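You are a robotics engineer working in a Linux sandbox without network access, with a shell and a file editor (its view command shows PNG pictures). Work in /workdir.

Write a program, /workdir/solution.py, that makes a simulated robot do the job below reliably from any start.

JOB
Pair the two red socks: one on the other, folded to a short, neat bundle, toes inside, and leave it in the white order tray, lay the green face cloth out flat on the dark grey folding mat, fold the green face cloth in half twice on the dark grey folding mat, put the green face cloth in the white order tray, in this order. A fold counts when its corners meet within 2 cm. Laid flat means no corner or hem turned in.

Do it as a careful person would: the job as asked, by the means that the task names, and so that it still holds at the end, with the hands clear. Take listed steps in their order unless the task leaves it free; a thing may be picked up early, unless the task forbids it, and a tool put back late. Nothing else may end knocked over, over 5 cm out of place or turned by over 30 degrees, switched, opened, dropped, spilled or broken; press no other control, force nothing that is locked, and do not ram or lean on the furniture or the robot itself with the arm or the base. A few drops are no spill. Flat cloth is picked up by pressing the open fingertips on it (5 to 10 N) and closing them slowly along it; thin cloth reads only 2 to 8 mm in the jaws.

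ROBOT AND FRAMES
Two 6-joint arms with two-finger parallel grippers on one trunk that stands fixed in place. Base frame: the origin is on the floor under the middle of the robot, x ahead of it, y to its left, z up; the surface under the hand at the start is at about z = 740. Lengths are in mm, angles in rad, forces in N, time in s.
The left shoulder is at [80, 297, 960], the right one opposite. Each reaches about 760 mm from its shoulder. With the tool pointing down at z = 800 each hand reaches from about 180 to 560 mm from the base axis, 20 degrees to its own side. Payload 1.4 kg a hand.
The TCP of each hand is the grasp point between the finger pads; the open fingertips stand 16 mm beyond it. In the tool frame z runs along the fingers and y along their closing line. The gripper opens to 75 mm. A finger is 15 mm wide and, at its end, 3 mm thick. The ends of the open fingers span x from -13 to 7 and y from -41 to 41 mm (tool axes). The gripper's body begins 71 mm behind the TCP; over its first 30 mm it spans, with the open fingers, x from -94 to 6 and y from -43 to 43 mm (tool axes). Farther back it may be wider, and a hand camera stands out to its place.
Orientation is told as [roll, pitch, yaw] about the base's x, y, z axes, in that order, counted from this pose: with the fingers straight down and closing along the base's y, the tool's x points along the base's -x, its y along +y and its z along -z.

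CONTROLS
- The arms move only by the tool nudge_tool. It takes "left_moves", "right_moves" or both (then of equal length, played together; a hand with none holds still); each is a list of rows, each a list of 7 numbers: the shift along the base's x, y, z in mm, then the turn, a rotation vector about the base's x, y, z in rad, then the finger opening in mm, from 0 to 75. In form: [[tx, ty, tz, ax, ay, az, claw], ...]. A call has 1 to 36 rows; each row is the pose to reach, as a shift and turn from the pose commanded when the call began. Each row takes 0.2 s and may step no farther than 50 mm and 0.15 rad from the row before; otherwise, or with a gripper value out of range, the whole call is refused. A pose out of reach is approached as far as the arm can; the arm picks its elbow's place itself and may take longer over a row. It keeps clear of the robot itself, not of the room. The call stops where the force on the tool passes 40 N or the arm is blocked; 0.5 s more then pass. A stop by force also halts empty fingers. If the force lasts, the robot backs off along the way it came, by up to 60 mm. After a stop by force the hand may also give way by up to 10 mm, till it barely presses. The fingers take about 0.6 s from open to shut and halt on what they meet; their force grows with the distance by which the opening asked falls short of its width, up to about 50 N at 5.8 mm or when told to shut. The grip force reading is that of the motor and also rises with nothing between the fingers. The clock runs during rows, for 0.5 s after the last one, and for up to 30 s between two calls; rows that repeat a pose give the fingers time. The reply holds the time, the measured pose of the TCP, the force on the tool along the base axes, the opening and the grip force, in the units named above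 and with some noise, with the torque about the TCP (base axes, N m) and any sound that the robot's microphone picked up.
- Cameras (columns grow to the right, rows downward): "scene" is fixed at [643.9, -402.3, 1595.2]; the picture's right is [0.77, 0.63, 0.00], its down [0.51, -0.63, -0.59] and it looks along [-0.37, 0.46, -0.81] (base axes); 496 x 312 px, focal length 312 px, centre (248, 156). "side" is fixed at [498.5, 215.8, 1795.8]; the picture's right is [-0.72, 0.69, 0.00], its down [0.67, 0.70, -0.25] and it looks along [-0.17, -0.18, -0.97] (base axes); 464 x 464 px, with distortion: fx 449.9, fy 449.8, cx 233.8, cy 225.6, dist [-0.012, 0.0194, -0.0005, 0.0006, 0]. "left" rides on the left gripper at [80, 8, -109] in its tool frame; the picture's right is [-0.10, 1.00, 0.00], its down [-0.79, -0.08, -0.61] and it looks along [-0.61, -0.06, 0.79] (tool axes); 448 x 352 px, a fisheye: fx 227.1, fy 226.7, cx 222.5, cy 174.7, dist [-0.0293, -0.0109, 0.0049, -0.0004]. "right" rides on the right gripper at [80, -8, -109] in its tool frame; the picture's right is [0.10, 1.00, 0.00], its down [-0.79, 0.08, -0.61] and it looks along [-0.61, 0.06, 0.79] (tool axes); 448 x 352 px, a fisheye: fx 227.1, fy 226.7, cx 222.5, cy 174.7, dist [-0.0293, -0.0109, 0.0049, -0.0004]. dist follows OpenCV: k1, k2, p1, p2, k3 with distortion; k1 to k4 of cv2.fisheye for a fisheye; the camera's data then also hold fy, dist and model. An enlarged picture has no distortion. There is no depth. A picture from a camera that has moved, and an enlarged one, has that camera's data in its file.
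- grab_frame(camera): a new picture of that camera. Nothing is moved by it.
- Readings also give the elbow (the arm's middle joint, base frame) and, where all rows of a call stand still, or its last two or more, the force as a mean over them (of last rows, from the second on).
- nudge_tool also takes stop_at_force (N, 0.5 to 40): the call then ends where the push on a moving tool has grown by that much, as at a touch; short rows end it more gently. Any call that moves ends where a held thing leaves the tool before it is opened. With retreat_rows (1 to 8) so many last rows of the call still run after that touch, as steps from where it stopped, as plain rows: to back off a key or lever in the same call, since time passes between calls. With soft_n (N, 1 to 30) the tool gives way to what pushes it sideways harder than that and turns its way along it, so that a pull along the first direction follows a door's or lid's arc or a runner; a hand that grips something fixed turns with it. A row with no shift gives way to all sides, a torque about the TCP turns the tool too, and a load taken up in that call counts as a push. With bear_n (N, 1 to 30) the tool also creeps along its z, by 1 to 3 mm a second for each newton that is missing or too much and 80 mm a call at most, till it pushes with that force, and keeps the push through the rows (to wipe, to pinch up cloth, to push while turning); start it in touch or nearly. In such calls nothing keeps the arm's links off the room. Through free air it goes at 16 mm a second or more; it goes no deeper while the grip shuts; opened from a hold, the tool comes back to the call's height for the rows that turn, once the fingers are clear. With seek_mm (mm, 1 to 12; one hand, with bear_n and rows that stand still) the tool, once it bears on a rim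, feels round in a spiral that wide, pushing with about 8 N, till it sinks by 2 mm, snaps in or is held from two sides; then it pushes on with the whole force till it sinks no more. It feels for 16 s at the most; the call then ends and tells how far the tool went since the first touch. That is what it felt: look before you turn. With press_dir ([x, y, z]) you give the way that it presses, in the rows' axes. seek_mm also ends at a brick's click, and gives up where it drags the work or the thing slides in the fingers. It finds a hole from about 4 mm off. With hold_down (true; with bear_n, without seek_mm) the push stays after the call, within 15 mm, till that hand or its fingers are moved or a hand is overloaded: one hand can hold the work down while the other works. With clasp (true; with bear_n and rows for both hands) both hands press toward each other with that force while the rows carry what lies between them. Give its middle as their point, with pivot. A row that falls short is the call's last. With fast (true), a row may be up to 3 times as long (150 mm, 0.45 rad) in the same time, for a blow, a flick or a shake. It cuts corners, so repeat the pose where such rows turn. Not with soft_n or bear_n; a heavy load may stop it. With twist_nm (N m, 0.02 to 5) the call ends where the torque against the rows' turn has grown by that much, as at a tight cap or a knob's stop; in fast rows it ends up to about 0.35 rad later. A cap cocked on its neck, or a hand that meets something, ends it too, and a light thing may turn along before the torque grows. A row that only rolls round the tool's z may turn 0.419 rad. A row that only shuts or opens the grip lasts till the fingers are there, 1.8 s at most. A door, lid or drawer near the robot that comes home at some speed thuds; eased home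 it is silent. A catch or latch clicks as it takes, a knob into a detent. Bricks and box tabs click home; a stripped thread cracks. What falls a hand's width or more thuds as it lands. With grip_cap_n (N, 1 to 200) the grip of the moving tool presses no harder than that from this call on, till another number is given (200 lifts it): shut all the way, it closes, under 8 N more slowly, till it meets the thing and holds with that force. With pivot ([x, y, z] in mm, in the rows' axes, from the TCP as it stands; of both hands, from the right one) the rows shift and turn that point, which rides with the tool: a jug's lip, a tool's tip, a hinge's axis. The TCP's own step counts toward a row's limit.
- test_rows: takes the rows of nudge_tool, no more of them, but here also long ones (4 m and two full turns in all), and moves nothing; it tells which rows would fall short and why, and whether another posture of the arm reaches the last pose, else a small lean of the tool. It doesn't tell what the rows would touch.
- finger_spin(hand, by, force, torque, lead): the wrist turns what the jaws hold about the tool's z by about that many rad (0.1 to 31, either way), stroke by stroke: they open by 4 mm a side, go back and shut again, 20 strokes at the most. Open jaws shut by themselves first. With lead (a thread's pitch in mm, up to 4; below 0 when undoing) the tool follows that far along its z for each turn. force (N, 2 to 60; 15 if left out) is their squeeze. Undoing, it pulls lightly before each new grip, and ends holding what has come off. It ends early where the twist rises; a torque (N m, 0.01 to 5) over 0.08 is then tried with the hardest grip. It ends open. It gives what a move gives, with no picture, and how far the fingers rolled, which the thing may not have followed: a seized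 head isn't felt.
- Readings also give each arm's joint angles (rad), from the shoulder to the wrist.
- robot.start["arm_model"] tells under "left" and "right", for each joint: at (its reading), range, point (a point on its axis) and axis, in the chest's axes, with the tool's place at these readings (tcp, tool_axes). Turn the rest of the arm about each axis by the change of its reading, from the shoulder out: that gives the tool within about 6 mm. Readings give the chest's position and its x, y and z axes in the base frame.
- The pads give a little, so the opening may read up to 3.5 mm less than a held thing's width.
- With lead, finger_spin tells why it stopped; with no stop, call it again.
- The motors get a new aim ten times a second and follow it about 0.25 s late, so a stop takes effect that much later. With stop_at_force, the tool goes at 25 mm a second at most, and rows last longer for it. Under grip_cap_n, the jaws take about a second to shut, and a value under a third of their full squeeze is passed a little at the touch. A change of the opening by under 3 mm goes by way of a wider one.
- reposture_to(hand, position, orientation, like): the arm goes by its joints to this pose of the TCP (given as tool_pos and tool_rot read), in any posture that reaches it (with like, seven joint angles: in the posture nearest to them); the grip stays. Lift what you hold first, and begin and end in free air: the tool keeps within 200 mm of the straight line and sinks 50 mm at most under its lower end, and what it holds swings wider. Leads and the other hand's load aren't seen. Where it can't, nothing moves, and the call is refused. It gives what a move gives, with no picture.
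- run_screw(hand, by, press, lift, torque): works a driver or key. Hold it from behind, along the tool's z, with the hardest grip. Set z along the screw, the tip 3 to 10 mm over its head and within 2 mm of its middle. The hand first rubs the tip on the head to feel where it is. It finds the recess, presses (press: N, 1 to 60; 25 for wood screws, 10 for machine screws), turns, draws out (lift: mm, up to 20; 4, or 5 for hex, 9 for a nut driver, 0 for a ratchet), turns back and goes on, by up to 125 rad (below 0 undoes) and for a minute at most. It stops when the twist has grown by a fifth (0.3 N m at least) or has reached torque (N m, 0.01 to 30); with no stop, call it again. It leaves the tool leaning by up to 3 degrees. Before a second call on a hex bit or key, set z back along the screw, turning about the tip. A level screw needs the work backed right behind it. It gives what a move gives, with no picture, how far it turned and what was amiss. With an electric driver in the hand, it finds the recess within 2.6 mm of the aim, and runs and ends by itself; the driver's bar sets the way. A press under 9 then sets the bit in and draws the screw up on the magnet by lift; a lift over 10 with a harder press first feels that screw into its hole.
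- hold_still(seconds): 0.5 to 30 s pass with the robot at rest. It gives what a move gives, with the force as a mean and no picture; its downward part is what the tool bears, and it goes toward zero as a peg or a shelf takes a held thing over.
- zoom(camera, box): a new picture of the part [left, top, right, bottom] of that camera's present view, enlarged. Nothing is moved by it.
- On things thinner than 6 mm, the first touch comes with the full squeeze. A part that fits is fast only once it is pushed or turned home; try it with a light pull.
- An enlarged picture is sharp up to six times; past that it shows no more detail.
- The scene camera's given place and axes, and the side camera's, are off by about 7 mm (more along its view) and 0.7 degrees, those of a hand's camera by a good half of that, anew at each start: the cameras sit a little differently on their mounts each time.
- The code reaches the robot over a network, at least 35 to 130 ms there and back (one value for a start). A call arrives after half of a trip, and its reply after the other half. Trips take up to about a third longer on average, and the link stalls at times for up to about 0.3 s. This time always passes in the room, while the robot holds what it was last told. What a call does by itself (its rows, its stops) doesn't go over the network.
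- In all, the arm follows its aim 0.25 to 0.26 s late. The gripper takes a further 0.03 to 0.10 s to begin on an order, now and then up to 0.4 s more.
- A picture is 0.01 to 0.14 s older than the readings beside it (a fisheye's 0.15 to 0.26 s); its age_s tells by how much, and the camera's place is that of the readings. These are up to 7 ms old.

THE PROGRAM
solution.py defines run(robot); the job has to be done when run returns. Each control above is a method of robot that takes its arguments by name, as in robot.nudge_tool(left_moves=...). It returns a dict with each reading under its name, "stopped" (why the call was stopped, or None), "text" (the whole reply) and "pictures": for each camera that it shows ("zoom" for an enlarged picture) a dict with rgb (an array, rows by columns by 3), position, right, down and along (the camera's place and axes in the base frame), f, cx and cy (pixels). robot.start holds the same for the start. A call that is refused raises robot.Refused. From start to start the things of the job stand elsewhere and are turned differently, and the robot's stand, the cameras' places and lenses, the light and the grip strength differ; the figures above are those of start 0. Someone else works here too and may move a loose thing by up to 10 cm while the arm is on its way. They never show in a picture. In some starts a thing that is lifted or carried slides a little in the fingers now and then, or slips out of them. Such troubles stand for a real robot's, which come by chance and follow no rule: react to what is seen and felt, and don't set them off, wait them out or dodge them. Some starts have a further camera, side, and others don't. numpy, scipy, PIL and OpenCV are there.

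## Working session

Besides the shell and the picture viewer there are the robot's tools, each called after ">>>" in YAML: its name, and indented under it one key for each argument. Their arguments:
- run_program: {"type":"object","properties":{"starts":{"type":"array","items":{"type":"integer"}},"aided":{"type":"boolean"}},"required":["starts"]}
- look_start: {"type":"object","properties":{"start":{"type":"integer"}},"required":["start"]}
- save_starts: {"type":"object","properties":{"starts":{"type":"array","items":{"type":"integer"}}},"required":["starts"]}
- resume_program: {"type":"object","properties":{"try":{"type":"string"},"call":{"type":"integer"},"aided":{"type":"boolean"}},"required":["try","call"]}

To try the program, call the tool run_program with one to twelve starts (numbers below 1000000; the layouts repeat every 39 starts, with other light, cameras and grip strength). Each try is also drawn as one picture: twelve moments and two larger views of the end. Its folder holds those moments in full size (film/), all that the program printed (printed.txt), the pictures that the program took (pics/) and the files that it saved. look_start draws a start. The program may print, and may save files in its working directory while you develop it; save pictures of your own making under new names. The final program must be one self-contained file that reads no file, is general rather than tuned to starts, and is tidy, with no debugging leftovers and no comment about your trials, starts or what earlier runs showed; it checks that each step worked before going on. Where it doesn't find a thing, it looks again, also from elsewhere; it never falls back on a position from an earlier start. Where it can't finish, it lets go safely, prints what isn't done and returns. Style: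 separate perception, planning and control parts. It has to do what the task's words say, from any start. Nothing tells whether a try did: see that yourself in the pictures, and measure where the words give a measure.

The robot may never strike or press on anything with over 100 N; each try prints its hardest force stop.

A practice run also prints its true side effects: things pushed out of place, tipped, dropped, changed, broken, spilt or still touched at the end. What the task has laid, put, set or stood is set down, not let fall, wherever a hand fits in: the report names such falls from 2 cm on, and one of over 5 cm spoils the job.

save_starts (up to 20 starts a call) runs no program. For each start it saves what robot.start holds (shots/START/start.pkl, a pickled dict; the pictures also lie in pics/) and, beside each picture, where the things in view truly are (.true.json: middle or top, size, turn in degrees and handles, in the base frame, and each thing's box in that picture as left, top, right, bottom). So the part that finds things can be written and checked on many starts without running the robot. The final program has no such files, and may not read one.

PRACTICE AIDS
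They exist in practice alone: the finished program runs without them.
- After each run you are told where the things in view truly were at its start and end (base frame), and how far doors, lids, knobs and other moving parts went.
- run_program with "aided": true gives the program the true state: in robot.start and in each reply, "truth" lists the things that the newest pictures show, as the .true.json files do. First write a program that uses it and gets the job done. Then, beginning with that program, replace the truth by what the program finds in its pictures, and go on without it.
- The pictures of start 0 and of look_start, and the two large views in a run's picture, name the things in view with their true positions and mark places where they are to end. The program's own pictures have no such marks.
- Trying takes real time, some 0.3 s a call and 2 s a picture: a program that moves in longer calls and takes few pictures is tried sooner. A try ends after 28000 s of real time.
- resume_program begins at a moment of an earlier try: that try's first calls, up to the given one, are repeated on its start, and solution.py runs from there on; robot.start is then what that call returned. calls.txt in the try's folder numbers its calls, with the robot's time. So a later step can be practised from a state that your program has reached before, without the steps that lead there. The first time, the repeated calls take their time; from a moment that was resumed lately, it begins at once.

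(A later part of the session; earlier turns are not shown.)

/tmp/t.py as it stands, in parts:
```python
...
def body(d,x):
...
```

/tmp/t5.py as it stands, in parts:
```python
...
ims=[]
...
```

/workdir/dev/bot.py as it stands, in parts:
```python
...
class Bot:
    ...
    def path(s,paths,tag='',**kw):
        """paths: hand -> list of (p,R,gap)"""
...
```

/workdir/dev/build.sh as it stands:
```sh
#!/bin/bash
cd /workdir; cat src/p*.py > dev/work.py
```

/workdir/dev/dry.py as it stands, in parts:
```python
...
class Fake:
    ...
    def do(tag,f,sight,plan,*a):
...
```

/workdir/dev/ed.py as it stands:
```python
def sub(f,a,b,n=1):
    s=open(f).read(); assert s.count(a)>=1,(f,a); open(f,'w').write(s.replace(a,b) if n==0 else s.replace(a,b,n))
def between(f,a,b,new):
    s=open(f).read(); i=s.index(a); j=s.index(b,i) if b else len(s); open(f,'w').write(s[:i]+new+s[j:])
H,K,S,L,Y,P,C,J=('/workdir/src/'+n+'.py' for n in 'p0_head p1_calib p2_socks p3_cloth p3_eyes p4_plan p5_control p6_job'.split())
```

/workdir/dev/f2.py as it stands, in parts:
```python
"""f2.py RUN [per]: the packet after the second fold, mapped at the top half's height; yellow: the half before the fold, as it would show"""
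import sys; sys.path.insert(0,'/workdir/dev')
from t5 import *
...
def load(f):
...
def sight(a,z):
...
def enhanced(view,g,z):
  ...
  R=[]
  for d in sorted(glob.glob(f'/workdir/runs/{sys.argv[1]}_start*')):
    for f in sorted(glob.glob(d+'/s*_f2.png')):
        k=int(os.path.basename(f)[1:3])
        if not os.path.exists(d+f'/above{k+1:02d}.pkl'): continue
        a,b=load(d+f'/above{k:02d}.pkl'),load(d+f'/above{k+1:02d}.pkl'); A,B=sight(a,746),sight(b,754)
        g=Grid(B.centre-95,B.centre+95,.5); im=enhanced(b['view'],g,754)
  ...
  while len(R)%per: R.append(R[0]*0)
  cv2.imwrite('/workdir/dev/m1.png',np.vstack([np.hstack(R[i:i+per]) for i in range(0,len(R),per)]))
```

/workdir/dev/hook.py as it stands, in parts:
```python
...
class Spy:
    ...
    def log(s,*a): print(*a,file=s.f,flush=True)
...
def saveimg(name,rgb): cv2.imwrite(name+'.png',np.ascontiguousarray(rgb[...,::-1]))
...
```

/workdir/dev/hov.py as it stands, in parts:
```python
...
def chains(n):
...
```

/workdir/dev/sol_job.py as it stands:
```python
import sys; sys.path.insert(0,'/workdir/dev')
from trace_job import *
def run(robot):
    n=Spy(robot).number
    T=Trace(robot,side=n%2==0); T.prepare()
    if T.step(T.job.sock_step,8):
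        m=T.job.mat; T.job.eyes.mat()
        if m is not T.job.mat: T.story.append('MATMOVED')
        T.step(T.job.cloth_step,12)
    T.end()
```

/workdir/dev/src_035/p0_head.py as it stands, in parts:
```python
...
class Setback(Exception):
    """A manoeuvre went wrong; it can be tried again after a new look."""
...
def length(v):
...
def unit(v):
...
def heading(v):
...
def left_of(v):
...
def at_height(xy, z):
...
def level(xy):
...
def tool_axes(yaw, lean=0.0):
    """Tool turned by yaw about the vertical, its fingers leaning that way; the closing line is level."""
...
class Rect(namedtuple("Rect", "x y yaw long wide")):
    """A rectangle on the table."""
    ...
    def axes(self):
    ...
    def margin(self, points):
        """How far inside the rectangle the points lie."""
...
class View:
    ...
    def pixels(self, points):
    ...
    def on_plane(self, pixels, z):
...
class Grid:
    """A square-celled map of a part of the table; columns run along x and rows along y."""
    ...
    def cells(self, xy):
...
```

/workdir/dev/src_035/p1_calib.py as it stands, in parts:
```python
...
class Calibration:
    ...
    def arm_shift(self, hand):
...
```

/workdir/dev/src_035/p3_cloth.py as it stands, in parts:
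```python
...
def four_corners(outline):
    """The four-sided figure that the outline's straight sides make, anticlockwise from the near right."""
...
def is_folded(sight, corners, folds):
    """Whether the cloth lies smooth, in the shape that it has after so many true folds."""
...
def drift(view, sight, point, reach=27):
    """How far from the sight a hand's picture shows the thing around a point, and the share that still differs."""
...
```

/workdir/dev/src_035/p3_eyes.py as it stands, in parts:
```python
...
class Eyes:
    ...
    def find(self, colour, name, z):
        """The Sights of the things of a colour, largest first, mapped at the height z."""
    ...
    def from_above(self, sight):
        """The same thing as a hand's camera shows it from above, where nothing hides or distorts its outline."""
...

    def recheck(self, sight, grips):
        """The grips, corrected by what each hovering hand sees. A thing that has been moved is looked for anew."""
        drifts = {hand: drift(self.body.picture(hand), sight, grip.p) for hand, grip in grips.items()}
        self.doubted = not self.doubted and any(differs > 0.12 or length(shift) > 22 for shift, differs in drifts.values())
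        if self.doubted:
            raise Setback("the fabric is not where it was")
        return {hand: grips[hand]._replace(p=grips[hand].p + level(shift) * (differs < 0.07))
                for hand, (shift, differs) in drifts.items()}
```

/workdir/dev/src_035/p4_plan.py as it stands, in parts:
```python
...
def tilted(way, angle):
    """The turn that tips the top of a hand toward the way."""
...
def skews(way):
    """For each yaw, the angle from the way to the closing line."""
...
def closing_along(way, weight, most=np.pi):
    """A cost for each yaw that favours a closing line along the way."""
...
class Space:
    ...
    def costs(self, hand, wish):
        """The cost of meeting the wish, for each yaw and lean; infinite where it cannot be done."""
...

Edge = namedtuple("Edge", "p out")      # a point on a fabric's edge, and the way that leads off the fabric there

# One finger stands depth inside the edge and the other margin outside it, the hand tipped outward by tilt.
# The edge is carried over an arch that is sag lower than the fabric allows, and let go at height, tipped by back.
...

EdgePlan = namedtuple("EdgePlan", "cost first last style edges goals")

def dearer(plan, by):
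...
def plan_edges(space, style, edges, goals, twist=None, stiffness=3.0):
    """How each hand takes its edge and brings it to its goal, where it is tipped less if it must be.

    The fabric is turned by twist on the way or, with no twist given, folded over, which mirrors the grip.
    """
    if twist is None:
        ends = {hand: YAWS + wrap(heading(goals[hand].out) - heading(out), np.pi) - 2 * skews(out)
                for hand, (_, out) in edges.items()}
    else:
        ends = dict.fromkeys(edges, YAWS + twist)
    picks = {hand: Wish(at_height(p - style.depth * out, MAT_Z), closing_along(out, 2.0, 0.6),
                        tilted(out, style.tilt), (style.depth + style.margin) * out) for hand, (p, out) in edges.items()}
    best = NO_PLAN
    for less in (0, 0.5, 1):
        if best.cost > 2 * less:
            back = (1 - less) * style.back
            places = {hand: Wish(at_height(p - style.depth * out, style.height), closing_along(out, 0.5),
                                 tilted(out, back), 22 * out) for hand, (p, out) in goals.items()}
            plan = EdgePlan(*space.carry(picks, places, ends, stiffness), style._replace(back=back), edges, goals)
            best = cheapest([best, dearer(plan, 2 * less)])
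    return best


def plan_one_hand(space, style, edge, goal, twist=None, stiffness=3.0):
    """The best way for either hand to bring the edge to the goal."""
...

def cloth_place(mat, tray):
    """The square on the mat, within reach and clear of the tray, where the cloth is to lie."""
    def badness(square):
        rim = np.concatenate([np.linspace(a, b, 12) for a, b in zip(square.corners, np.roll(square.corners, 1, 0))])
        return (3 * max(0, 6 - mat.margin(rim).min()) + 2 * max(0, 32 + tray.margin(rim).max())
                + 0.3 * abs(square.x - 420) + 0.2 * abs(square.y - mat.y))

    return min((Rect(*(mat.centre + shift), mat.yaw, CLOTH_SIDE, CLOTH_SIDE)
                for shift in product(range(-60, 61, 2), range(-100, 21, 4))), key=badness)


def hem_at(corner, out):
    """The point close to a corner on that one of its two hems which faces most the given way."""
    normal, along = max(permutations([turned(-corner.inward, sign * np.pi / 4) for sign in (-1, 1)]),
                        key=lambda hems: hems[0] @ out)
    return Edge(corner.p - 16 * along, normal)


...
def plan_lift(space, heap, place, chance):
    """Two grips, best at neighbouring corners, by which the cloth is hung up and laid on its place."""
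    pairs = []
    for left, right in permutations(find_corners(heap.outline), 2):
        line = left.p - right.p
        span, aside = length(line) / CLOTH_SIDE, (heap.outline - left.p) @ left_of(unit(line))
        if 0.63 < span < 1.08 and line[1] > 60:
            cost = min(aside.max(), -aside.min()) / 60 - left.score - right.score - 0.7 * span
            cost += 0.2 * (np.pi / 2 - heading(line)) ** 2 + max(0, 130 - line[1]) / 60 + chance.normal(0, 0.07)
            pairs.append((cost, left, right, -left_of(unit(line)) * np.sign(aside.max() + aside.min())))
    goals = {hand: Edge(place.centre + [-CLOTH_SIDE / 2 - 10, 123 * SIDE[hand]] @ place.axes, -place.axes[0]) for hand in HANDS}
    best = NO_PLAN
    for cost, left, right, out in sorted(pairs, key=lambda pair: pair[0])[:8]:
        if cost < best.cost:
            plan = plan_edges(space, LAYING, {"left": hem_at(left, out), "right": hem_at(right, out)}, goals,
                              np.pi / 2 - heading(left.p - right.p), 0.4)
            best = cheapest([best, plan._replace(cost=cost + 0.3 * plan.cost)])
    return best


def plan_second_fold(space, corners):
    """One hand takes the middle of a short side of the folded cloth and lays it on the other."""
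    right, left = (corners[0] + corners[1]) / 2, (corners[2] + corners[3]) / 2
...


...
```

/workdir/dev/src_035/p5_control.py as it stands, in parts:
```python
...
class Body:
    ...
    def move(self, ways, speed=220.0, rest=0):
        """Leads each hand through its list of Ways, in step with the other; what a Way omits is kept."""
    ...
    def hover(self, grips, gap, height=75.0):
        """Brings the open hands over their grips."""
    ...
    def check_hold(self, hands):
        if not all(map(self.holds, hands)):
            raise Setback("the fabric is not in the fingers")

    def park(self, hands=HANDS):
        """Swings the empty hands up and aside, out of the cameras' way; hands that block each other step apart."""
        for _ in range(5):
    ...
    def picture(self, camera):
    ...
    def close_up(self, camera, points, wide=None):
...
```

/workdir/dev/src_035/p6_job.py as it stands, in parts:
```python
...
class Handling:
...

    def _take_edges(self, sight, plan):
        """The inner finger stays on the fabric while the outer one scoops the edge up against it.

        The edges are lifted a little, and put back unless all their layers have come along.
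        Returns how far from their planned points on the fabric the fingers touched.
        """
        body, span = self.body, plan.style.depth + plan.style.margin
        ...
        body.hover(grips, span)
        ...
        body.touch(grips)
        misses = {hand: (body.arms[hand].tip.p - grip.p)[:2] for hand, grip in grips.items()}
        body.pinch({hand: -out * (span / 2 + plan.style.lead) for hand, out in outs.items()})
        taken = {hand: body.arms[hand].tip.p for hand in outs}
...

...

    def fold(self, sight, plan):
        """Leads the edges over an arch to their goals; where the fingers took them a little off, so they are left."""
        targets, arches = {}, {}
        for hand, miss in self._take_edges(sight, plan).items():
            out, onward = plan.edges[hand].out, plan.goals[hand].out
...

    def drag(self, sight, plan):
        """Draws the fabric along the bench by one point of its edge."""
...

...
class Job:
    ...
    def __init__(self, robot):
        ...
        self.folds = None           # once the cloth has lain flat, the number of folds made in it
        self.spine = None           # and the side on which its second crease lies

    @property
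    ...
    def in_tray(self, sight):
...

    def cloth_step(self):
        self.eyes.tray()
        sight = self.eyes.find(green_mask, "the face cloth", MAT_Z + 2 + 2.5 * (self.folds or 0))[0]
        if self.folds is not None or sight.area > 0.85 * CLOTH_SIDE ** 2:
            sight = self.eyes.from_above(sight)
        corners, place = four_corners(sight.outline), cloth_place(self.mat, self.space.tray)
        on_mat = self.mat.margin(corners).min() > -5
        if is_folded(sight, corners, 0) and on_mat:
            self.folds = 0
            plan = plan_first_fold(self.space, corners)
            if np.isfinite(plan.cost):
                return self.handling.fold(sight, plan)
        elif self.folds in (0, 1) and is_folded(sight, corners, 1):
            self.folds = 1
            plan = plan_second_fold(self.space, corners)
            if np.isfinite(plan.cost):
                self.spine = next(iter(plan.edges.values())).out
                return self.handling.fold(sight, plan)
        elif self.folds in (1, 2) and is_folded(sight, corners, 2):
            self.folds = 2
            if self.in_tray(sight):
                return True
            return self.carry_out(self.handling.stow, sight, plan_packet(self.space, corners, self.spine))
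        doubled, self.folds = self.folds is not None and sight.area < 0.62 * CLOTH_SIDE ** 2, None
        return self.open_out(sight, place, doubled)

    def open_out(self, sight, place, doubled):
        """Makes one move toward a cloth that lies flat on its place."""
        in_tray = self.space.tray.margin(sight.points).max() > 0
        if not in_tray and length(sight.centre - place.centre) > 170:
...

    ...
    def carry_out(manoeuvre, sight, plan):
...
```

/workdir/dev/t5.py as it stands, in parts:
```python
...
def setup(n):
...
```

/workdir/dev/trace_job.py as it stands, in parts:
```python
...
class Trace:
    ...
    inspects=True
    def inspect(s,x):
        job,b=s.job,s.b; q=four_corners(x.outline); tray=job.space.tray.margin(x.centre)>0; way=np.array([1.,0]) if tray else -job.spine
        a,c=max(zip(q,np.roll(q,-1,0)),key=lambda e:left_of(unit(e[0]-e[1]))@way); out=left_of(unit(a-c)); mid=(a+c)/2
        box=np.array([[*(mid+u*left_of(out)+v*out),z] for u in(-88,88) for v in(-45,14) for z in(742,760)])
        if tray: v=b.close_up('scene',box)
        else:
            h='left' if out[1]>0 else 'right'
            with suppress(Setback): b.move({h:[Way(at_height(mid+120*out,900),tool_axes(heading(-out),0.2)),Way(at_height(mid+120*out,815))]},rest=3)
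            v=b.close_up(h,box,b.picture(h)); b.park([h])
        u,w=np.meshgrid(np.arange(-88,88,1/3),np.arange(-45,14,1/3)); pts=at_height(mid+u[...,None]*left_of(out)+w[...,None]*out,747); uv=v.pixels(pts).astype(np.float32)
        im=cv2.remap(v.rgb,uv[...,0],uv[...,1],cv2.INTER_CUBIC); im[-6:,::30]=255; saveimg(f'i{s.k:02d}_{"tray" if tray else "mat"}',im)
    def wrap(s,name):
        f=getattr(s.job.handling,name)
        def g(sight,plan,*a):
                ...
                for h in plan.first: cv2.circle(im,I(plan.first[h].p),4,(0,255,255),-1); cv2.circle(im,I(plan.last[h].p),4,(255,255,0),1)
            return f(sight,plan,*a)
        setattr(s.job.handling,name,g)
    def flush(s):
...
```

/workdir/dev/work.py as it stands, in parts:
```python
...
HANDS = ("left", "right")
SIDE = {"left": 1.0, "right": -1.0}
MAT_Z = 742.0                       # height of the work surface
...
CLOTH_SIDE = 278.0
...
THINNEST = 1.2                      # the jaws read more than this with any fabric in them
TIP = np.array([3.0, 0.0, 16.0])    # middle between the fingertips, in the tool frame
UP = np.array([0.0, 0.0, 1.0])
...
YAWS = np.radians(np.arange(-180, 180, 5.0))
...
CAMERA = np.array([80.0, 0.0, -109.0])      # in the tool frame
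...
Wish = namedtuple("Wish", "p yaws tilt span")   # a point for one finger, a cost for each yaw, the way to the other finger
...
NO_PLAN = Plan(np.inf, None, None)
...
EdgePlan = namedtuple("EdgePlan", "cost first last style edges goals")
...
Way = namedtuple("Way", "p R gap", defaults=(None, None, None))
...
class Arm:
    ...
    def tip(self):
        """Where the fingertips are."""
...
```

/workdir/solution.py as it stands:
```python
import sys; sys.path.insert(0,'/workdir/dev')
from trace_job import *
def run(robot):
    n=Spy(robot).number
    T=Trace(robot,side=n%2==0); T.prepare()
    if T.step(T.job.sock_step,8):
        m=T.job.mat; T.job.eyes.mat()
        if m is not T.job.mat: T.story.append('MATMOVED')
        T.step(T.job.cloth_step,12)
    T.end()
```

```bash
cd /workdir; cat > dev/f1.py <<'E'
"""f1.py RUN [per]: the strip after the first fold; yellow: the flat cloth before it"""
import sys; sys.path.insert(0,'/workdir/dev')
from f2 import *
R=[]
for d in sorted(glob.glob(f'/workdir/runs/{sys.argv[1]}_start*')):
    for f in sorted(glob.glob(d+'/s*_f1.png')):
        k=int(os.path.basename(f)[1:3])
        if not os.path.exists(d+f'/above{k+1:02d}.pkl'): continue
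        a,b=load(d+f'/above{k:02d}.pkl'),load(d+f'/above{k+1:02d}.pkl'); A,B=sight(a,744),sight(b,747)
        if B.area>0.7*278**2: continue
        g=Grid(B.centre-[88,160],B.centre+[88,160],.75); im=enhanced(b['view'],g,747)
        o=b['view'].on_plane(b['view'].pixels(at_height(A.outline,744)),747)
        for p in g.cells(o)[::4]: cv2.circle(im,tuple(int(v) for v in p.round()),1,(0,255,255),-1)
        im[-8:,np.arange(0,im.shape[1],13.33).astype(int)]=255; q=four_corners(B.outline); q0=four_corners(A.outline)
        t=d.split('start')[-1]+' '+' '.join(f'{v:.0f}' for v in length(q-np.roll(q,-1,0)))
        cv2.putText(im,t,(30,200),0,.45,(0,200,0),1); R.append(im[:426,:234])
        out=unit(q0[1]+q0[2]-q0[0]-q0[3])
        print(t,'near moved',(q-q0)[[0,3]]@out,'crease at',(q[[1,2]]-q0[[0,3]])@out,'side',(q-q0)[[0,3]]@left_of(out))
per=int(sys.argv[2]) if len(sys.argv)>2 else 6
while len(R)%per: R.append(R[0]*0)
cv2.imwrite('/workdir/dev/m1.png',np.vstack([np.hstack(R[i:i+per]) for i in range(0,len(R),per)]))
E
python3 dev/f1.py 035
```

```text
195 135 288 138 275 near moved [5. 3.] crease at [141. 141.] side [-5. -3.]
195 140 284 136 281 near moved [3. 7.] crease at [142. 143.] side [-2.  0.]
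196 139 290 138 279 near moved [0. 9.] crease at [139. 147.] side [-2.  0.]
197 142 283 141 278 near moved [-12.  -1.] crease at [130. 140.] side [-1. -3.]
199 136 287 136 279 near moved [8. 4.] crease at [144. 140.] side [-2. -1.]
200 140 287 140 282 near moved [-7.  8.] crease at [133. 149.] side [1. 1.]
207 136 286 138 280 near moved [ 8. -2.] crease at [144. 136.] side [0. 2.]
215 136 290 138 278 near moved [9. 2.] crease at [145. 140.] side [3. 1.]
219 146 294 140 282 near moved [-12.   4.] crease at [133. 143.] side [ 8. 10.]
227 142 295 138 280 near moved [-13.   9.] crease at [129. 147.] side [-6. -6.]
231 135 287 138 277 near moved [2. 2.] crease at [137. 140.] side [2. 4.]
```

View /workdir/dev/m1.png

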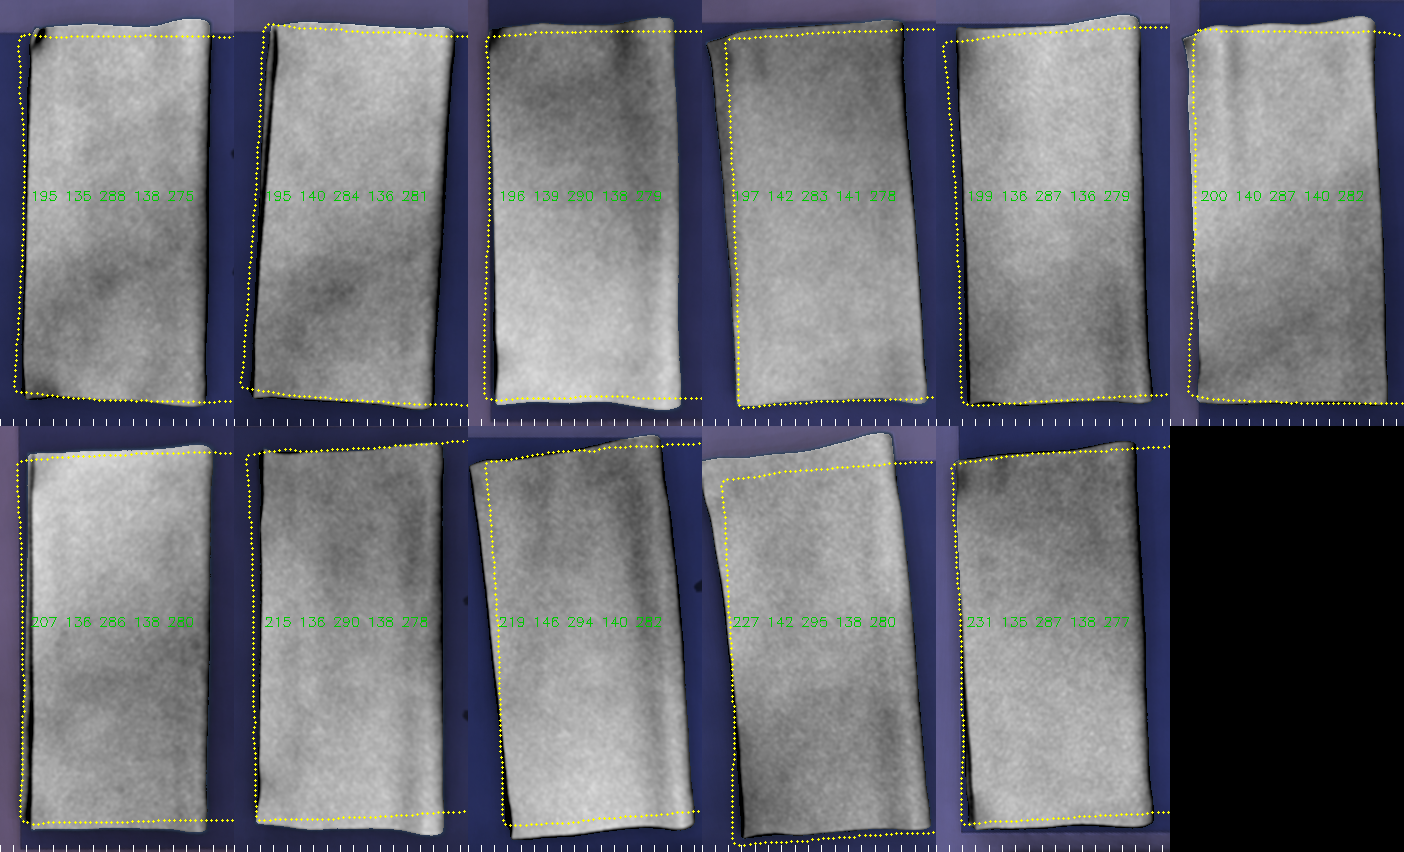

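```bash
cd /workdir; cat > /tmp/e1.py <<'E'
import sys; sys.path.insert(0,'/workdir/dev')
from ed import *
between(P,'# One finger stands depth inside','EdgePlan = ','''# One finger stands depth inside the edge and the other margin outside it, the hand tipped outward by tilt and
# turned by skew at most; closing, they move inward by lead. With all the layers in them, the jaws read at least thick.
# The edge is carried over an arch that is sag lower than the fabric allows, and let go at height, tipped by back.
Style = namedtuple("Style", "depth margin tilt sag height back thick lead skew", defaults=(THINNEST, 8.0, 0.6))
LAYING = Style(24, 9, 0.08, 0, 755, 0.4)
FIRST_FOLD = Style(24, 9, 0.1, 12, 756, 0.3, skew=0.2)
SECOND_FOLD = Style(22, 12, 0.15, 20, 762, 0.55, 2.9)
PACKET = Style(30, 12, 0.25, 0, 760, 0.45, 4.2, 3)
SOCK = Style(20, 9, 0.1, 0, 760, 0.3)
TOE_FOLD = Style(30, 12, 0.15, 8, 768, 0.3)
CUFF_FOLD = Style(32, 12, 0.15, 4, 780, 0.4)
BUNDLE = Style(40, 14, 0.17, 0, 764, 0.3, 4.2)

''')
sub(P,'Edge = namedtuple("Edge", "p out")      # a point on a fabric\'s edge, and the way that leads off the fabric there',
'''# A point on a fabric's edge, the way that leads off the fabric there, and the share of its tilt that a hand takes it with.
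Edge = namedtuple("Edge", "p out tilt", defaults=(1.0,))''')
between(P,'    if twist is None:\n        ends','            plan = EdgePlan(','''    if twist is None:
        ends = {hand: YAWS + wrap(heading(goals[hand].out) - heading(edge.out), np.pi) - 2 * skews(edge.out)
                for hand, edge in edges.items()}
    else:
        ends = dict.fromkeys(edges, YAWS + twist)
    picks = {hand: Wish(at_height(p - style.depth * out, MAT_Z), closing_along(out, 2.0, style.skew),
                        tilted(out, share * style.tilt), (style.depth + style.margin) * out)
             for hand, (p, out, share) in edges.items()}
    best = NO_PLAN
    for less in (0, 0.5, 1):
        if best.cost > 2 * less:
            back = (1 - less) * style.back
            places = {hand: Wish(at_height(p - style.depth * out, style.height), closing_along(out, 0.5),
                                 tilted(out, back), 22 * out) for hand, (p, out, _) in goals.items()}
''')
between(P,'def cloth_place(','def hem_at(','''# The inner layer of the second fold takes the shorter way round, and so comes out longer than the outer one.
# The first fold makes up for that: it lays the upper hem this far toward the side that stays where it is.
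INNER_LEAD = 7.0


''')
sub(P,'[-CLOTH_SIDE / 2 - 10, 123 * SIDE[hand]] @ place.axes, -place.axes[0]) for hand in HANDS}','[-CLOTH_SIDE / 2 - 4, 123 * SIDE[hand]] @ place.axes, -place.axes[0])\n             for hand in HANDS}')
between(P,'def plan_second_fold(',None,'''def side_facing(corners, way):
    """The edge in the middle of that side of a figure which faces most the given way."""
    sides = zip(corners, np.roll(corners, -1, 0))
    return max((Edge((a + b) / 2, left_of(unit(a - b))) for a, b in sides), key=lambda edge: edge.out @ way)


def plan_second_fold(space, corners, spine):
    """One hand takes the short side of the folded cloth on which the spine is to be, and lays it on the other."""
    taken, other = side_facing(corners, spine).p, side_facing(corners, -spine).p
    out = unit(taken - other)
    return plan_one_hand(space, SECOND_FOLD, Edge(taken, out), Edge(other + INNER_LEAD / 2 * out, -out))


def corner_edge(corner, out, aside, angle):
    """The edge close to a corner on the hem that faces out; with an angle, it is taken across the corner."""
    return Edge(corner - (16 - 20 * angle) * aside, np.cos(angle) * out + np.sin(angle) * aside)


def plan_first_fold(space, corners, spine):
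    """Both hands lay the far hem on the near one. They take it as squarely as they can reach it."""
    near_right, far_right, far_left, near_left = corners
    out = unit(far_left + far_right - near_left - near_right)
    edges, goals, extra = {}, {}, 0
    for hand, far, near in (("left", far_left, near_left), ("right", far_right, near_right)):
        best, aside = (np.inf, 0, None, None), SIDE[hand] * left_of(out)
        for awkward, angle, tilt, inset in ((0, 0, 1, 0), (0.06, 0.2, 1, 0), (0.18, 0.35, 1, 0), (0.45, 0.5, 1, 0),
                                            (0.6, 0.35, 0.4, 0), (0.9, 0.5, 0.4, 0), (1, 0, 1, 18), (1.3, 0.6, 0, 0)):
            if awkward + 0.1 < best[0]:
                edge = corner_edge(far - inset * aside, out, aside, angle)._replace(tilt=tilt)
                goal = corner_edge(near - inset * aside - INNER_LEAD * spine, -out, aside, angle)
                cost = awkward + plan_edges(space, FIRST_FOLD, {hand: edge}, {hand: goal}).cost
                best = (cost, awkward, edge, goal) if cost < best[0] else best
        if np.isinf(best[0]):
            return NO_PLAN
        extra, edges[hand], goals[hand] = extra + best[1], *best[2:]
    return dearer(plan_edges(space, FIRST_FOLD, edges, goals), extra)


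def plan_folds(space, corners):
    """The plan of the first fold, with the cost of both, and the side on which the second one's spine is to be."""
    half = np.array([corners[0], corners[:2].mean(0), corners[2:].mean(0), corners[3]])
    left = unit(corners[3] - corners[0])
    later, spine = min(((plan_second_fold(space, half, way).cost, way) for way in (left, -left)), key=lambda o: o[0])
    return dearer(plan_first_fold(space, corners, spine), later) if np.isfinite(later) else NO_PLAN, spine


def cloth_place(space, mat):
    """The square on the mat, clear of the tray, where the cloth is folded most easily, and what that costs."""
    def badness(square):
        rim = np.concatenate([np.linspace(a, b, 12) for a, b in zip(square.corners, np.roll(square.corners, 1, 0))])
        return (max(0, 4 - mat.margin(rim).min()) / 8 + max(0, 36 + space.tray.margin(rim).max()) / 8
                + abs(square.x - 420) / 150 + abs(square.y - mat.y) / 60)

    squares = (Rect(*(mat.centre + shift), mat.yaw, CLOTH_SIDE, CLOTH_SIDE)
               for shift in product(range(-64, 61, 6), range(-96, 25, 8)))
    best = None
    for square in sorted(squares, key=badness)[:20]:
        if best is None or badness(square) + 0.7 < best[0]:
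            cost = plan_folds(space, square._replace(long=CLOTH_SIDE + 8, wide=CLOTH_SIDE + 8).corners)[0].cost
            best = (badness(square) + cost, square, cost) if best is None or badness(square) + cost < best[0] else best
    return best[1:]


def plan_packet(space, corners, spine):
    """A hand takes the folded cloth by its last crease, the spine, and lays it in the near end of the tray.

    Its sides droop toward the face that lay below. That face is laid uppermost, so that they fall open.
    """
    tray, edge = space.tray, side_facing(corners, spine)
    goal = Edge(tray.centre + [30 - tray.long / 2, 0] @ tray.axes, -tray.axes[0])
    return plan_one_hand(space, PACKET, edge, goal, wrap(heading(goal.out) - heading(edge.out) + np.pi), 1.0)
''')
sub(Y,'''    def recheck(self, sight, grips):''','''    def aimed(self, sight, grips):
        """The grips, corrected by what each hovering hand sees, where that is plain."""
        drifts = {hand: drift(self.body.picture(hand), sight, grip.p) for hand, grip in grips.items()}
        return {hand: grips[hand]._replace(p=grips[hand].p + level(shift) * (differs < 0.07 and length(shift) < 16))
                for hand, (shift, differs) in drifts.items()}

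    def recheck(self, sight, grips):''')
sub(J,'def _take_edges(self, sight, plan):','def _take_edges(self, sight, plan, staying=0.0):')
sub(J,'''        Returns how far from their planned points on the fabric the fingers touched.
''','''        Returns how far from their planned points on the fabric the fingers hold it. They slide along the edge
        a little as they close; staying is the share of that by which the fabric does not follow them.
''')
sub(J,'''        misses = {hand: (body.arms[hand].tip.p - grip.p)[:2] for hand, grip in grips.items()}
''','''        touched = {hand: body.arms[hand].tip.p for hand in outs}
''')
sub(J,'''            raise Setback("the fabric is not in the fingers")
        return misses
''','''            raise Setback("the fabric is not in the fingers")
        slid = {hand: left_of(out) * ((taken[hand] - touched[hand])[:2] @ left_of(out)) for hand, out in outs.items()}
        return {hand: (touched[hand] - grip.p)[:2] + staying * slid[hand] for hand, grip in grips.items()}
''')
sub(J,'def fold(self, sight, plan):','def fold(self, sight, plan, staying=0.0):')
sub(J,'self._take_edges(sight, plan).items()','self._take_edges(sight, plan, staying).items()')
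sub(J,'''    def drag(self, sight, plan):''','''    def fold_cloth(self, sight, plan):
        """Folds true: each hand first looks at its goal from the posture in which it will set the edge down."""
        self.body.hover(plan.last, 40, 60)
        self.fold(sight, plan._replace(last=self.eyes.aimed(sight, plan.last)), 0.8)

    def drag(self, sight, plan):''')
sub(J,'''        self.spine = None           # and the side on which its second crease lies
''','''        self.spine = None           # and the side on which its second crease lies, or is to lie
        self.survey = None          # the tray as it stood when the cloth's place was chosen, that place and its cost
        self.lenience = 0.5         # how much more awkward than there the folds may be where the cloth has come to lie
''')
between(J,'    def cloth_step(self):','    def open_out(','''    def cloth_step(self):
        tray = self.eyes.tray()
        if self.survey is None or length(tray.centre - self.survey[0].centre) > 12:
            self.survey = (tray, *cloth_place(self.space, self.mat))
        _, place, ease = self.survey
        sight = self.eyes.find(green_mask, "the face cloth", MAT_Z + 2 + 2.5 * (self.folds or 0))[0]
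        if self.folds is not None or sight.area > 0.85 * CLOTH_SIDE ** 2:
            sight = self.eyes.from_above(sight)
        corners = four_corners(sight.outline)
        if is_folded(sight, corners, 0) and self.mat.margin(corners).min() > min(0, self.mat.margin(place.corners).min()) - 7:
            plan, self.spine = plan_folds(self.space, corners)
            if plan.cost < ease + self.lenience:
                self.folds = 0
                return self.handling.fold_cloth(sight, plan)
            self.lenience += 0.4
        elif self.folds in (0, 1) and is_folded(sight, corners, 1):
            self.folds = 1
            plan = plan_second_fold(self.space, corners, self.spine)
            if np.isfinite(plan.cost):
                return self.handling.fold_cloth(sight, plan)
        elif self.folds in (1, 2) and is_folded(sight, corners, 2):
            self.folds = 2
            if self.in_tray(sight):
                return True
            return self.carry_out(self.handling.stow, sight, plan_packet(self.space, corners, self.spine))
        doubled, self.folds = self.folds is not None and sight.area < 0.62 * CLOTH_SIDE ** 2, None
        return self.open_out(sight, place, doubled)

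''')
E
python3 /tmp/e1.py && bash dev/build.sh && cat > dev/t7.py <<'E'
import sys; sys.path.insert(0,'/workdir/dev')
from t5 import *
for n in map(int,sys.argv[1].split(',')):
  sp,mat,tray,S,socks=setup(n)
  for shift in eval(sys.argv[2]):
    for c in sp.chains.values(): c.shift=np.array([shift,0,0.])
    t0=time.time(); pl,ease=cloth_place(sp,mat); t=f'{n} {mat.centre} s{shift} {pl.centre-mat.centre} e{ease:.1f} {time.time()-t0:.0f}s'
    for d in([0,0],[8,0],[0,10],[0,-10]):
        P,spine=plan_folds(sp,Rect(*(pl.centre+d),0,278,278).corners)
        t+=f' | {P.cost:.1f}{"LR"[int(spine[1]<0)]}'+(''.join(f' a{np.degrees(heading(P.edges[h].out)):.0f}'+('' if P.edges[h].tilt==1 else 'T') for h in HANDS) if P.first else '')
    print(t,flush=True)
E
(python3 dev/t7.py 0,1,2,5,8,9 "(-20,0,15)" > /tmp/a.txt &  python3 dev/t7.py 12,22,24,29,36,20 "(-20,0,15)" > /tmp/b.txt; wait); cat /tmp/a.txt /tmp/b.txt
```

```text
0 [350. 130.] s-20 [ 50. -24.] e1.6 16s | 1.4R a0 a-11 | 1.4R a11 a-11 | 1.5R a0 a-11 | 1.3R a0 a-11
0 [350. 130.] s0 [ 50. -24.] e1.0 1s | 0.8R a0 a0 | 0.8R a0 a-11 | 1.1R a0 a0 | 0.8R a0 a0
0 [350. 130.] s15 [ 50. -24.] e1.0 2s | 0.9R a0 a0 | 0.8R a0 a-11 | 1.1R a0 a0 | 0.8R a0 a0
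1 [500. -70.] s-20 [-52.   0.] einf 8s | 2.4L a29T a-20 | infL | infL | 2.4L a29T a-20
1 [500. -70.] s0 [-52.   0.] e1.4 11s | 1.3L a20 a-11 | 1.4L a20 a-11 | 2.7L a34T a-11 | 1.2L a20 a-11
1 [500. -70.] s15 [-52.  -8.] e1.4 13s | 1.3L a20 a-11 | 1.6L a29 a-11 | 1.4L a20 a-11 | 1.3L a20 a-11
2 [450. -20.] s-20 [-34.  -8.] e1.5 16s | 1.3L a20 a-11 | 1.4L a20 a-11 | 1.5L a20 a-11 | 1.3L a20 a-11
2 [450. -20.] s0 [-46.   0.] e0.9 9s | 0.7L a0 a0 | 0.8L a0 a0 | 0.9L a0 a0 | 0.6L a0 a0
2 [450. -20.] s15 [-34.  -8.] e0.9 10s | 0.8L a11 a0 | 0.9L a11 a-11 | 0.9L a11 a0 | 0.7L a11 a0
5 [500.  30.] s-20 [-52.  -8.] e2.2 15s | 2.1R a29 a-20 | 2.3R a29 a-20 | 1.9R a20 a-20 | 2.1R a29 a-20
5 [500.  30.] s0 [-52.  -8.] e1.3 14s | 1.2R a11 a-11 | 1.4R a20 a-11 | 1.2R a11 a-11 | 1.2R a11 a-11
5 [500.  30.] s15 [-52.  -8.] e1.4 14s | 1.3R a11 a-11 | 1.4R a20 a-11 | 1.3R a11 a-11 | 1.3R a20 a-11
8 [500. -20.] s-20 [-52.  -8.] e2.1 12s | 2.0L a29 a-20 | 2.5L a29T a-20 | 2.1L a29 a-20 | 2.0L a29 a-20
8 [500. -20.] s0 [-52.  -8.] e1.3 13s | 1.1L a20 a-11 | 1.4L a20 a-11 | 1.3L a20 a-11 | 1.1L a20 a-11
8 [500. -20.] s15 [-52.  -8.] e1.3 14s | 1.2L a20 a-11 | 1.4L a20 a-11 | 1.4L a20 a-11 | 1.2L a20 a-11
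9 [500.  80.] s-20 [-52.  -8.] e2.2 15s | 1.9R a20 a-20 | 2.3R a29 a-20 | 2.0R a20 a-20 | 1.8R a20 a-20
9 [500.  80.] s0 [-52.   0.] e1.4 17s | 1.2R a11 a-11 | 1.4R a11 a-20 | 1.5R a11 a-11 | 1.1R a11 a-11
9 [500.  80.] s15 [-52.   0.] e1.4 18s | 1.3R a11 a-11 | 1.5R a20 a-20 | 1.7R a20 a-20 | 1.2R a11 a-11
12 [500. 130.] s-20 [-52.  -8.] e2.5 15s | 2.2R a20 a-29 | 2.7R a29 a-29 | 2.4R a20 a-29 | 2.1R a20 a-29
12 [500. 130.] s0 [-52.  -8.] e1.4 15s | 1.3R a11 a-11 | 1.5R a11 a-20 | 1.4R a11 a-11 | 1.2R a11 a-20
12 [500. 130.] s15 [-52.   0.] e1.6 16s | 1.5R a11 a-20 | 1.7R a20 a-20 | 1.6R a11 a-20 | 1.3R a11 a-11
22 [500. 130.] s-20 [-52. -16.] e2.5 15s | 2.1R a20 a-29 | 2.6R a29 a-29 | 2.6R a20T a-29 | 2.1R a20 a-29
22 [500. 130.] s0 [-52. -16.] e1.4 15s | 1.3R a11 a-20 | 1.5R a11 a-20 | 1.4R a11 a-11 | 1.2R a11 a-20
22 [500. 130.] s15 [-52. -16.] e1.4 15s | 1.3R a11 a-11 | 1.5R a20 a-20 | 1.5R a11 a-20 | 1.2R a11 a-20
24 [400. -20.] s-20 [-10. -24.] e1.7 18s | 1.4L a11 a0 | 1.4L a0 a0 | 2.3L a20T a0 | 1.4L a0 a0
24 [400. -20.] s0 [ -4. -24.] e0.9 11s | 0.7L a0 a0 | 0.7L a0 a0 | 0.9L a0 a0 | 0.7L a0 a0
24 [400. -20.] s15 [ -4. -24.] e1.0 12s | 0.8L a0 a0 | 0.8L a0 a0 | 1.0L a0 a0 | 0.7L a0 a0
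29 [500. -70.] s-20 [-52.   0.] einf 9s | 2.5L a29T a-20 | infL | infL | 2.4L a29T a-20
29 [500. -70.] s0 [-52.   0.] e1.4 12s | 1.3L a20 a-11 | 1.4L a20 a-11 | 2.7L a34T a-11 | 1.2L a20 a-11
29 [500. -70.] s15 [-52.  -8.] e1.4 13s | 1.3L a20 a-11 | 1.6L a29 a-11 | 1.4L a20 a-11 | 1.3L a20 a-11
36 [500. -70.] s-20 [-52.   0.] einf 9s | 2.5L a29T a-20 | infL | infL | 2.4L a29T a-20
36 [500. -70.] s0 [-52.   0.] e1.4 13s | 1.3L a20 a-11 | 1.4L a20 a-11 | 2.7L a34T a-11 | 1.2L a20 a-11
36 [500. -70.] s15 [-52.  -8.] e1.4 15s | 1.3L a20 a-11 | 1.6L a29 a-11 | 1.4L a20 a-11 | 1.3L a20 a-11
20 [350. -70.] s-20 [50.  0.] e1.6 23s | 1.4L a11 a0 | 1.4L a11 a-11 | 2.0L a20T a0 | 1.3L a11 a0
20 [350. -70.] s0 [50.  0.] e0.9 5s | 0.8L a0 a0 | 0.8L a0 a0 | 0.9L a0 a0 | 0.8L a0 a0
20 [350. -70.] s15 [50.  0.] e0.9 6s | 0.8L a0 a0 | 0.8L a11 a0 | 1.0L a0 a0 | 0.8L a0 a0
```

```bash
cd /workdir; cat > /tmp/e2.py <<'E'
import sys; sys.path.insert(0,'/workdir/dev')
from ed import *
between(P,'    best = None\n    for square in sorted(squares','def plan_packet(','''    squares = sorted(squares, key=badness)
    least, best = badness(squares[0]) + 7, (squares[0], np.inf)
    for square in squares[:80]:
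        if badness(square) + 0.8 < least:
            cost = plan_folds(space, square._replace(long=CLOTH_SIDE + 8, wide=CLOTH_SIDE + 8).corners)[0].cost
            if badness(square) + cost < least:
                least, best = badness(square) + cost, (square, cost)
    return best


''')
T='/workdir/dev/trace_job.py'
between(T,'    def inspect(s,x):','    def wrap(s,name):','''    def inspect(s,x):
        job,b=s.job,s.b; tray=job.space.tray
        if tray.margin(x.centre)<0: return
        q=four_corners(x.outline); way=tray.axes[1]*np.sign(job.spine[1]); c=q[(q@(way+tray.axes[0])).argmax()]; look=c-35*tray.axes[0]
        R=tool_axes(heading(-way),0.38); lens=at_height(look+120*way,915); tip=lens-R@CAMERA+R@TIP
        with suppress(Setback): b.move({'left':[Way(tip+70*UP,R,75),Way(tip)]},rest=3)
        box=np.array([[*(look+u*tray.axes[0]+v*way),z] for u in(-110,65) for v in(-60,20) for z in(742,760)])
        v=b.close_up('left',box,b.picture('left')); b.park(['left'])
        u,w=np.meshgrid(np.arange(-110,65,1/2.5),np.arange(-60,20,1/2.5)); pts=at_height(look+u[...,None]*tray.axes[0]+w[...,None]*way,750); uv=v.pixels(pts).astype(np.float32)
        im=cv2.remap(v.rgb,uv[...,0],uv[...,1],cv2.INTER_CUBIC); im[-6:,::25]=255; saveimg(f'i{s.k:02d}_tray',im)
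''')
sub(T,"            return f(sight,plan,*a)\n","            if tag in('f1','f2'): s.spy.log('place',s.job.survey[1].centre,s.job.survey[2],'spine',s.job.spine,'tilts',[e.tilt for e in plan.edges.values()])\n            return f(sight,plan,*a)\n")
E
python3 /tmp/e2.py && bash dev/build.sh && python3 dev/t7.py 1 "(-20,-30)"; cat dev/dry.py | head -40; cp dev/sol_job.py solution.py; sed -i 's/T.job.cloth_step,12/T.job.cloth_step,13/' solution.py
```

```text
1 [500. -70.] s-20 [-58.  -8.] e2.4 33s | 2.2L a29T a-20 | infL | 2.3L a29T a-20 | 2.3L a29T a-20
1 [500. -70.] s-30 [-52.   0.] einf 33s | infL | infL | infL | infL
"""dry run of the manoeuvres on a perfect robot: reports infeasible plans and bad rows"""
import sys; sys.path.insert(0,'/workdir/dev')
from t5 import *
import types
class Fake:
    class Refused(Exception): pass
    def __init__(s,n):
        s.start=pickle.load(open(f'/workdir/shots/{n}/start.pkl','rb')); s.r=dict(s.start); s.bad=[]; s.tag=''; s.rows=0
    def nudge_tool(s,**kw):
        b=s.body; poses={h:[b.arms[h].command] for h in HANDS}
        for h in HANDS:
            c=b.arms[h].command
            for m in kw.get(h+'_moves',[]): poses[h].append(Pose(c.p+m[:3],turn(m[3:6])@c.R))
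            if h+'_moves' in kw:
                P=poses[h][-1]; s.r[h+'_tool_pos']=P.p; s.r[h+'_tool_rot']=Rotation.from_matrix(P.R@tool_axes(0).T).as_euler('xyz'); s.r[h+'_finger_gap']=max(kw[h+'_moves'][-1][6],6)
        n=max(map(len,poses.values())); s.rows+=n-1; B={}
        for h in HANDS:
            L=poses[h]+poses[h][-1:]*(n-len(poses[h])); T=Pose(np.array([p.p for p in L]),np.array([p.R for p in L])); ch=b.arms[h].chain
            _,sl,roll=ch.solve(T); B[h]=ch.balls(T)
            if h+'_moves' not in kw: continue
            k=sl.argmin()
            if sl[k]<(0.03 if 'grip_cap_n' not in kw else 0.0): s.bad.append(f'{s.tag}:{h[0]} slack{sl[k]:.2f}@{T.p[k]}')
            if np.abs(roll).max()>ch.most_roll-.01 or np.abs(np.diff(roll)).max()>.5: s.bad.append(f'{s.tag}:{h[0]} roll')
            if b.space._off_robot(B[h]).min()<-8: s.bad.append(f'{s.tag}:{h[0]} robot{b.space._off_robot(B[h]).min():.0f}')
            if 'grip_cap_n' not in kw and b.space._off_bench(B[h]).min()<2: s.bad.append(f'{s.tag}:{h[0]} bench{b.space._off_bench(B[h]).min():.0f}')
            tip=T.p+T.R@TIP; m=b.space.tray.margin(tip)
            if ((m>-8)&(m<14)&(tip[:,2]<788)).any(): s.bad.append(f'{s.tag}:{h[0]} rim')
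        d=(length(B['left'][:,:,None]-B['right'][:,None])-Kinematics.RADII[:,None]-Kinematics.RADII).min()
        if d<-6: s.bad.append(f'{s.tag}:arms{d:.0f}')
        s.r['stopped']=None; return s.r
def rectsight(r,z=745):
    g=Grid(r.centre-230,r.centre+230,1.); return Sight(g,np.zeros(g.xy.shape[:2]+(3,),np.uint8),r.margin(g.xy)>0,z,green_mask)
def go(n,rng,reps=2):
    sp,mat,tray,S,socks=setup(n); F=Fake(n); job=Job(F); b=F.body=job.body; b.space.tray=tray; sp=b.space; Hd=job.handling
    job.eyes.recheck=lambda s,g:g; job.eyes.tray_shift=lambda:LEVEL; b.park(); F.bad=[]; costs={}
    def do(tag,f,sight,plan,*a):
        F.tag=tag; costs.setdefault(tag,[]).append(round(float(plan.cost),1))
        if np.isfinite(plan.cost): f(sight,plan,*a)
    def look(sight):
        F.tag='look'; h,pose=sp.lookout(sight.outline); b.move({h:[Way(at_height(pose.p,max(pose.p[2],920)),pose.R),Way(*pose)]}); b.park([h])
```

```bash
cd /workdir; sed -n 40,80p dev/dry.py; python3 - <<'E'
import sys; sys.path.insert(0,'/workdir/dev')
from t5 import *
for f in sorted(glob.glob('/workdir/dev/cal_*.pkl')):
    c=pickle.load(open(f,'rb'))[0]; print(f[-7:-4],c.arm_shift('left'),c.arm_shift('right'))
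E
```

```text
        F.tag='look'; h,pose=sp.lookout(sight.outline); b.move({h:[Way(at_height(pose.p,max(pose.p[2],920)),pose.R),Way(*pose)]}); b.park([h])
    pl=cloth_place(mat,tray)
    for _ in range(reps):
        r=Rect(*(pl.centre+rng.normal(0,7,2)),rng.normal(0,.03),278,278); x=rectsight(r); q=r.corners; look(x)
        do('f1',Hd.fold,x,plan_first_fold(sp,q)); do('relay',Hd.lay_out,x,plan_lift(sp,x,pl,rng))
        r=Rect(*(r.centre-70*r.axes[0]),r.yaw,139,284); x=rectsight(r); look(x); P=plan_second_fold(sp,r.corners); do('f2',Hd.fold,x,P)
        do('shake',Hd.spread,x,plan_shake_out(sp,x,pl,rng))
        if P.first:
            r=Rect(*(r.centre+70*next(iter(P.goals.values())).out),r.yaw,142,146); x=rectsight(r); look(x); do('pk',Hd.stow,x,plan_packet(sp,r.corners,next(iter(P.edges.values())).out))
        x=rectsight(Rect(*(tray.centre-70*tray.axes[0]),tray.yaw+.2,142,146)); look(x); do('out',Hd.spread,x,plan_shake_out(sp,x,pl,rng))
        x=rectsight(Rect(*(mat.centre+[rng.normal(0,30),-280]),rng.uniform(0,3),220,170)); do('drag',Hd.drag,x,plan_drag(sp,x,pl,rng))
        x=rectsight(Rect(*(pl.centre+[0,-50]),rng.uniform(0,3),250,230)); do('lay',Hd.lay_out,x,plan_lift(sp,x,pl,rng))
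    print(n,mat.centre,' '.join(f'{k}{max(v)}' for k,v in costs.items() if max(v)>2.5),'|',' '.join(dict.fromkeys(F.bad))[:420],flush=True)
if __name__=='__main__':
    for n in map(int,sys.argv[1].split(',')): go(n,np.random.default_rng(n))
170 [26.  1. -4.] [ 3.  2. -1.]
172 [-12.   0.  -0.] [-2. -2. -4.]
173 [-1.  4. -3.] [ 2.  1. -3.]
175 [ 1.  3. -4.] [-1. -4. -3.]
179 [10.  3. -4.] [-10.  -0.  -2.]
182 [19.  2. -4.] [-7.  5.  1.]
185 [-26.  -1.   2.] [14. -3. -4.]
186 [-3.  3. -2.] [-13.  -0.  -4.]
195 [-1. -4.  0.] [-16.  -0.   3.]
196 [ 6.  6. -3.] [ 4. -1. -1.]
197 [ 9. 10. -3.] [-9.  2. -3.]
199 [12. -3. -4.] [ 1. -1. -1.]
200 [20. -1. -3.] [-4. -4.  1.]
207 [-11.   4.  -1.] [-0. -1.  3.]
215 [-7. -5.  2.] [-4. -2.  2.]
217 [ 8. -2. -2.] [11.  0.  2.]
219 [ 13.  -6. -11.] [ 7. -1. -3.]
224 [-27.  -1.   6.] [15. -5. -4.]
227 [3. 3. 1.] [-12.  -3.   4.]
231 [ 8.  9. -3.] [ 6.  5. -3.]
```

```bash
cd /workdir; python3 - <<'E'
import sys; sys.path.insert(0,'/workdir/dev')
from ed import *
sub(P,'range(-64, 61, 6)','range(-76, 61, 6)'); sub(P,'squares[:80]','squares[:140]')
D='/workdir/dev/dry.py'
sub(D,'pl=cloth_place(mat,tray)','pl=cloth_place(sp,mat)[0]; job.eyes.aimed=lambda s,g:g')
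sub(D,"do('f1',Hd.fold,x,plan_first_fold(sp,q))","P,spine=plan_folds(sp,q); do('f1',Hd.fold_cloth,x,P)")
sub(D,"P=plan_second_fold(sp,r.corners); do('f2',Hd.fold,x,P)","P=plan_second_fold(sp,r.corners,spine); do('f2',Hd.fold_cloth,x,P)")
E
bash dev/build.sh; (python3 dev/dry.py 1,29,22,12,24,0 > /tmp/a.txt & python3 dev/dry.py 20,2,7,15,32,9 > /tmp/b.txt; wait); cat /tmp/a.txt /tmp/b.txt
```

```text
1 [500. -70.]  | f1:l bench-5
29 [500. -70.] f1inf | f1:l bench-6
22 [500. 130.]  | 
12 [500. 130.]  | f1:l bench-2
24 [400. -20.]  | 
0 [350. 130.]  | 
20 [350. -70.]  | 
2 [450. -20.]  | 
7 [350.  80.]  | 
15 [400.  80.]  | 
32 [350.  80.]  | 
9 [500.  80.]  | drag:l slack0.02@[ 402. -186.  762.]
```

```bash
cd /workdir; sed -i "s/s.bad.append(f'{s.tag}:{h\[0\]} bench{b.space._off_bench(B\[h\]).min():.0f}')/s.bad.append(f'{s.tag}:{h[0]} bench{b.space._off_bench(B[h]).min():.0f}@{T.p[b.space._off_bench(B[h]).argmin()]}row{b.space._off_bench(B[h]).argmin()}of{n}')/" dev/dry.py; (python3 dev/dry.py 1 > /tmp/a.txt & python3 dev/dry.py 12 > /tmp/b.txt; wait); cat /tmp/a.txt /tmp/b.txt
```

```text
1 [500. -70.]  | f1:l bench-5@[561.  64. 727.]row3of4
12 [500. 130.]  | f1:l bench-2@[563. 265. 733.]row3of4 f1:l bench-2@[565. 270. 733.]row3of4
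```

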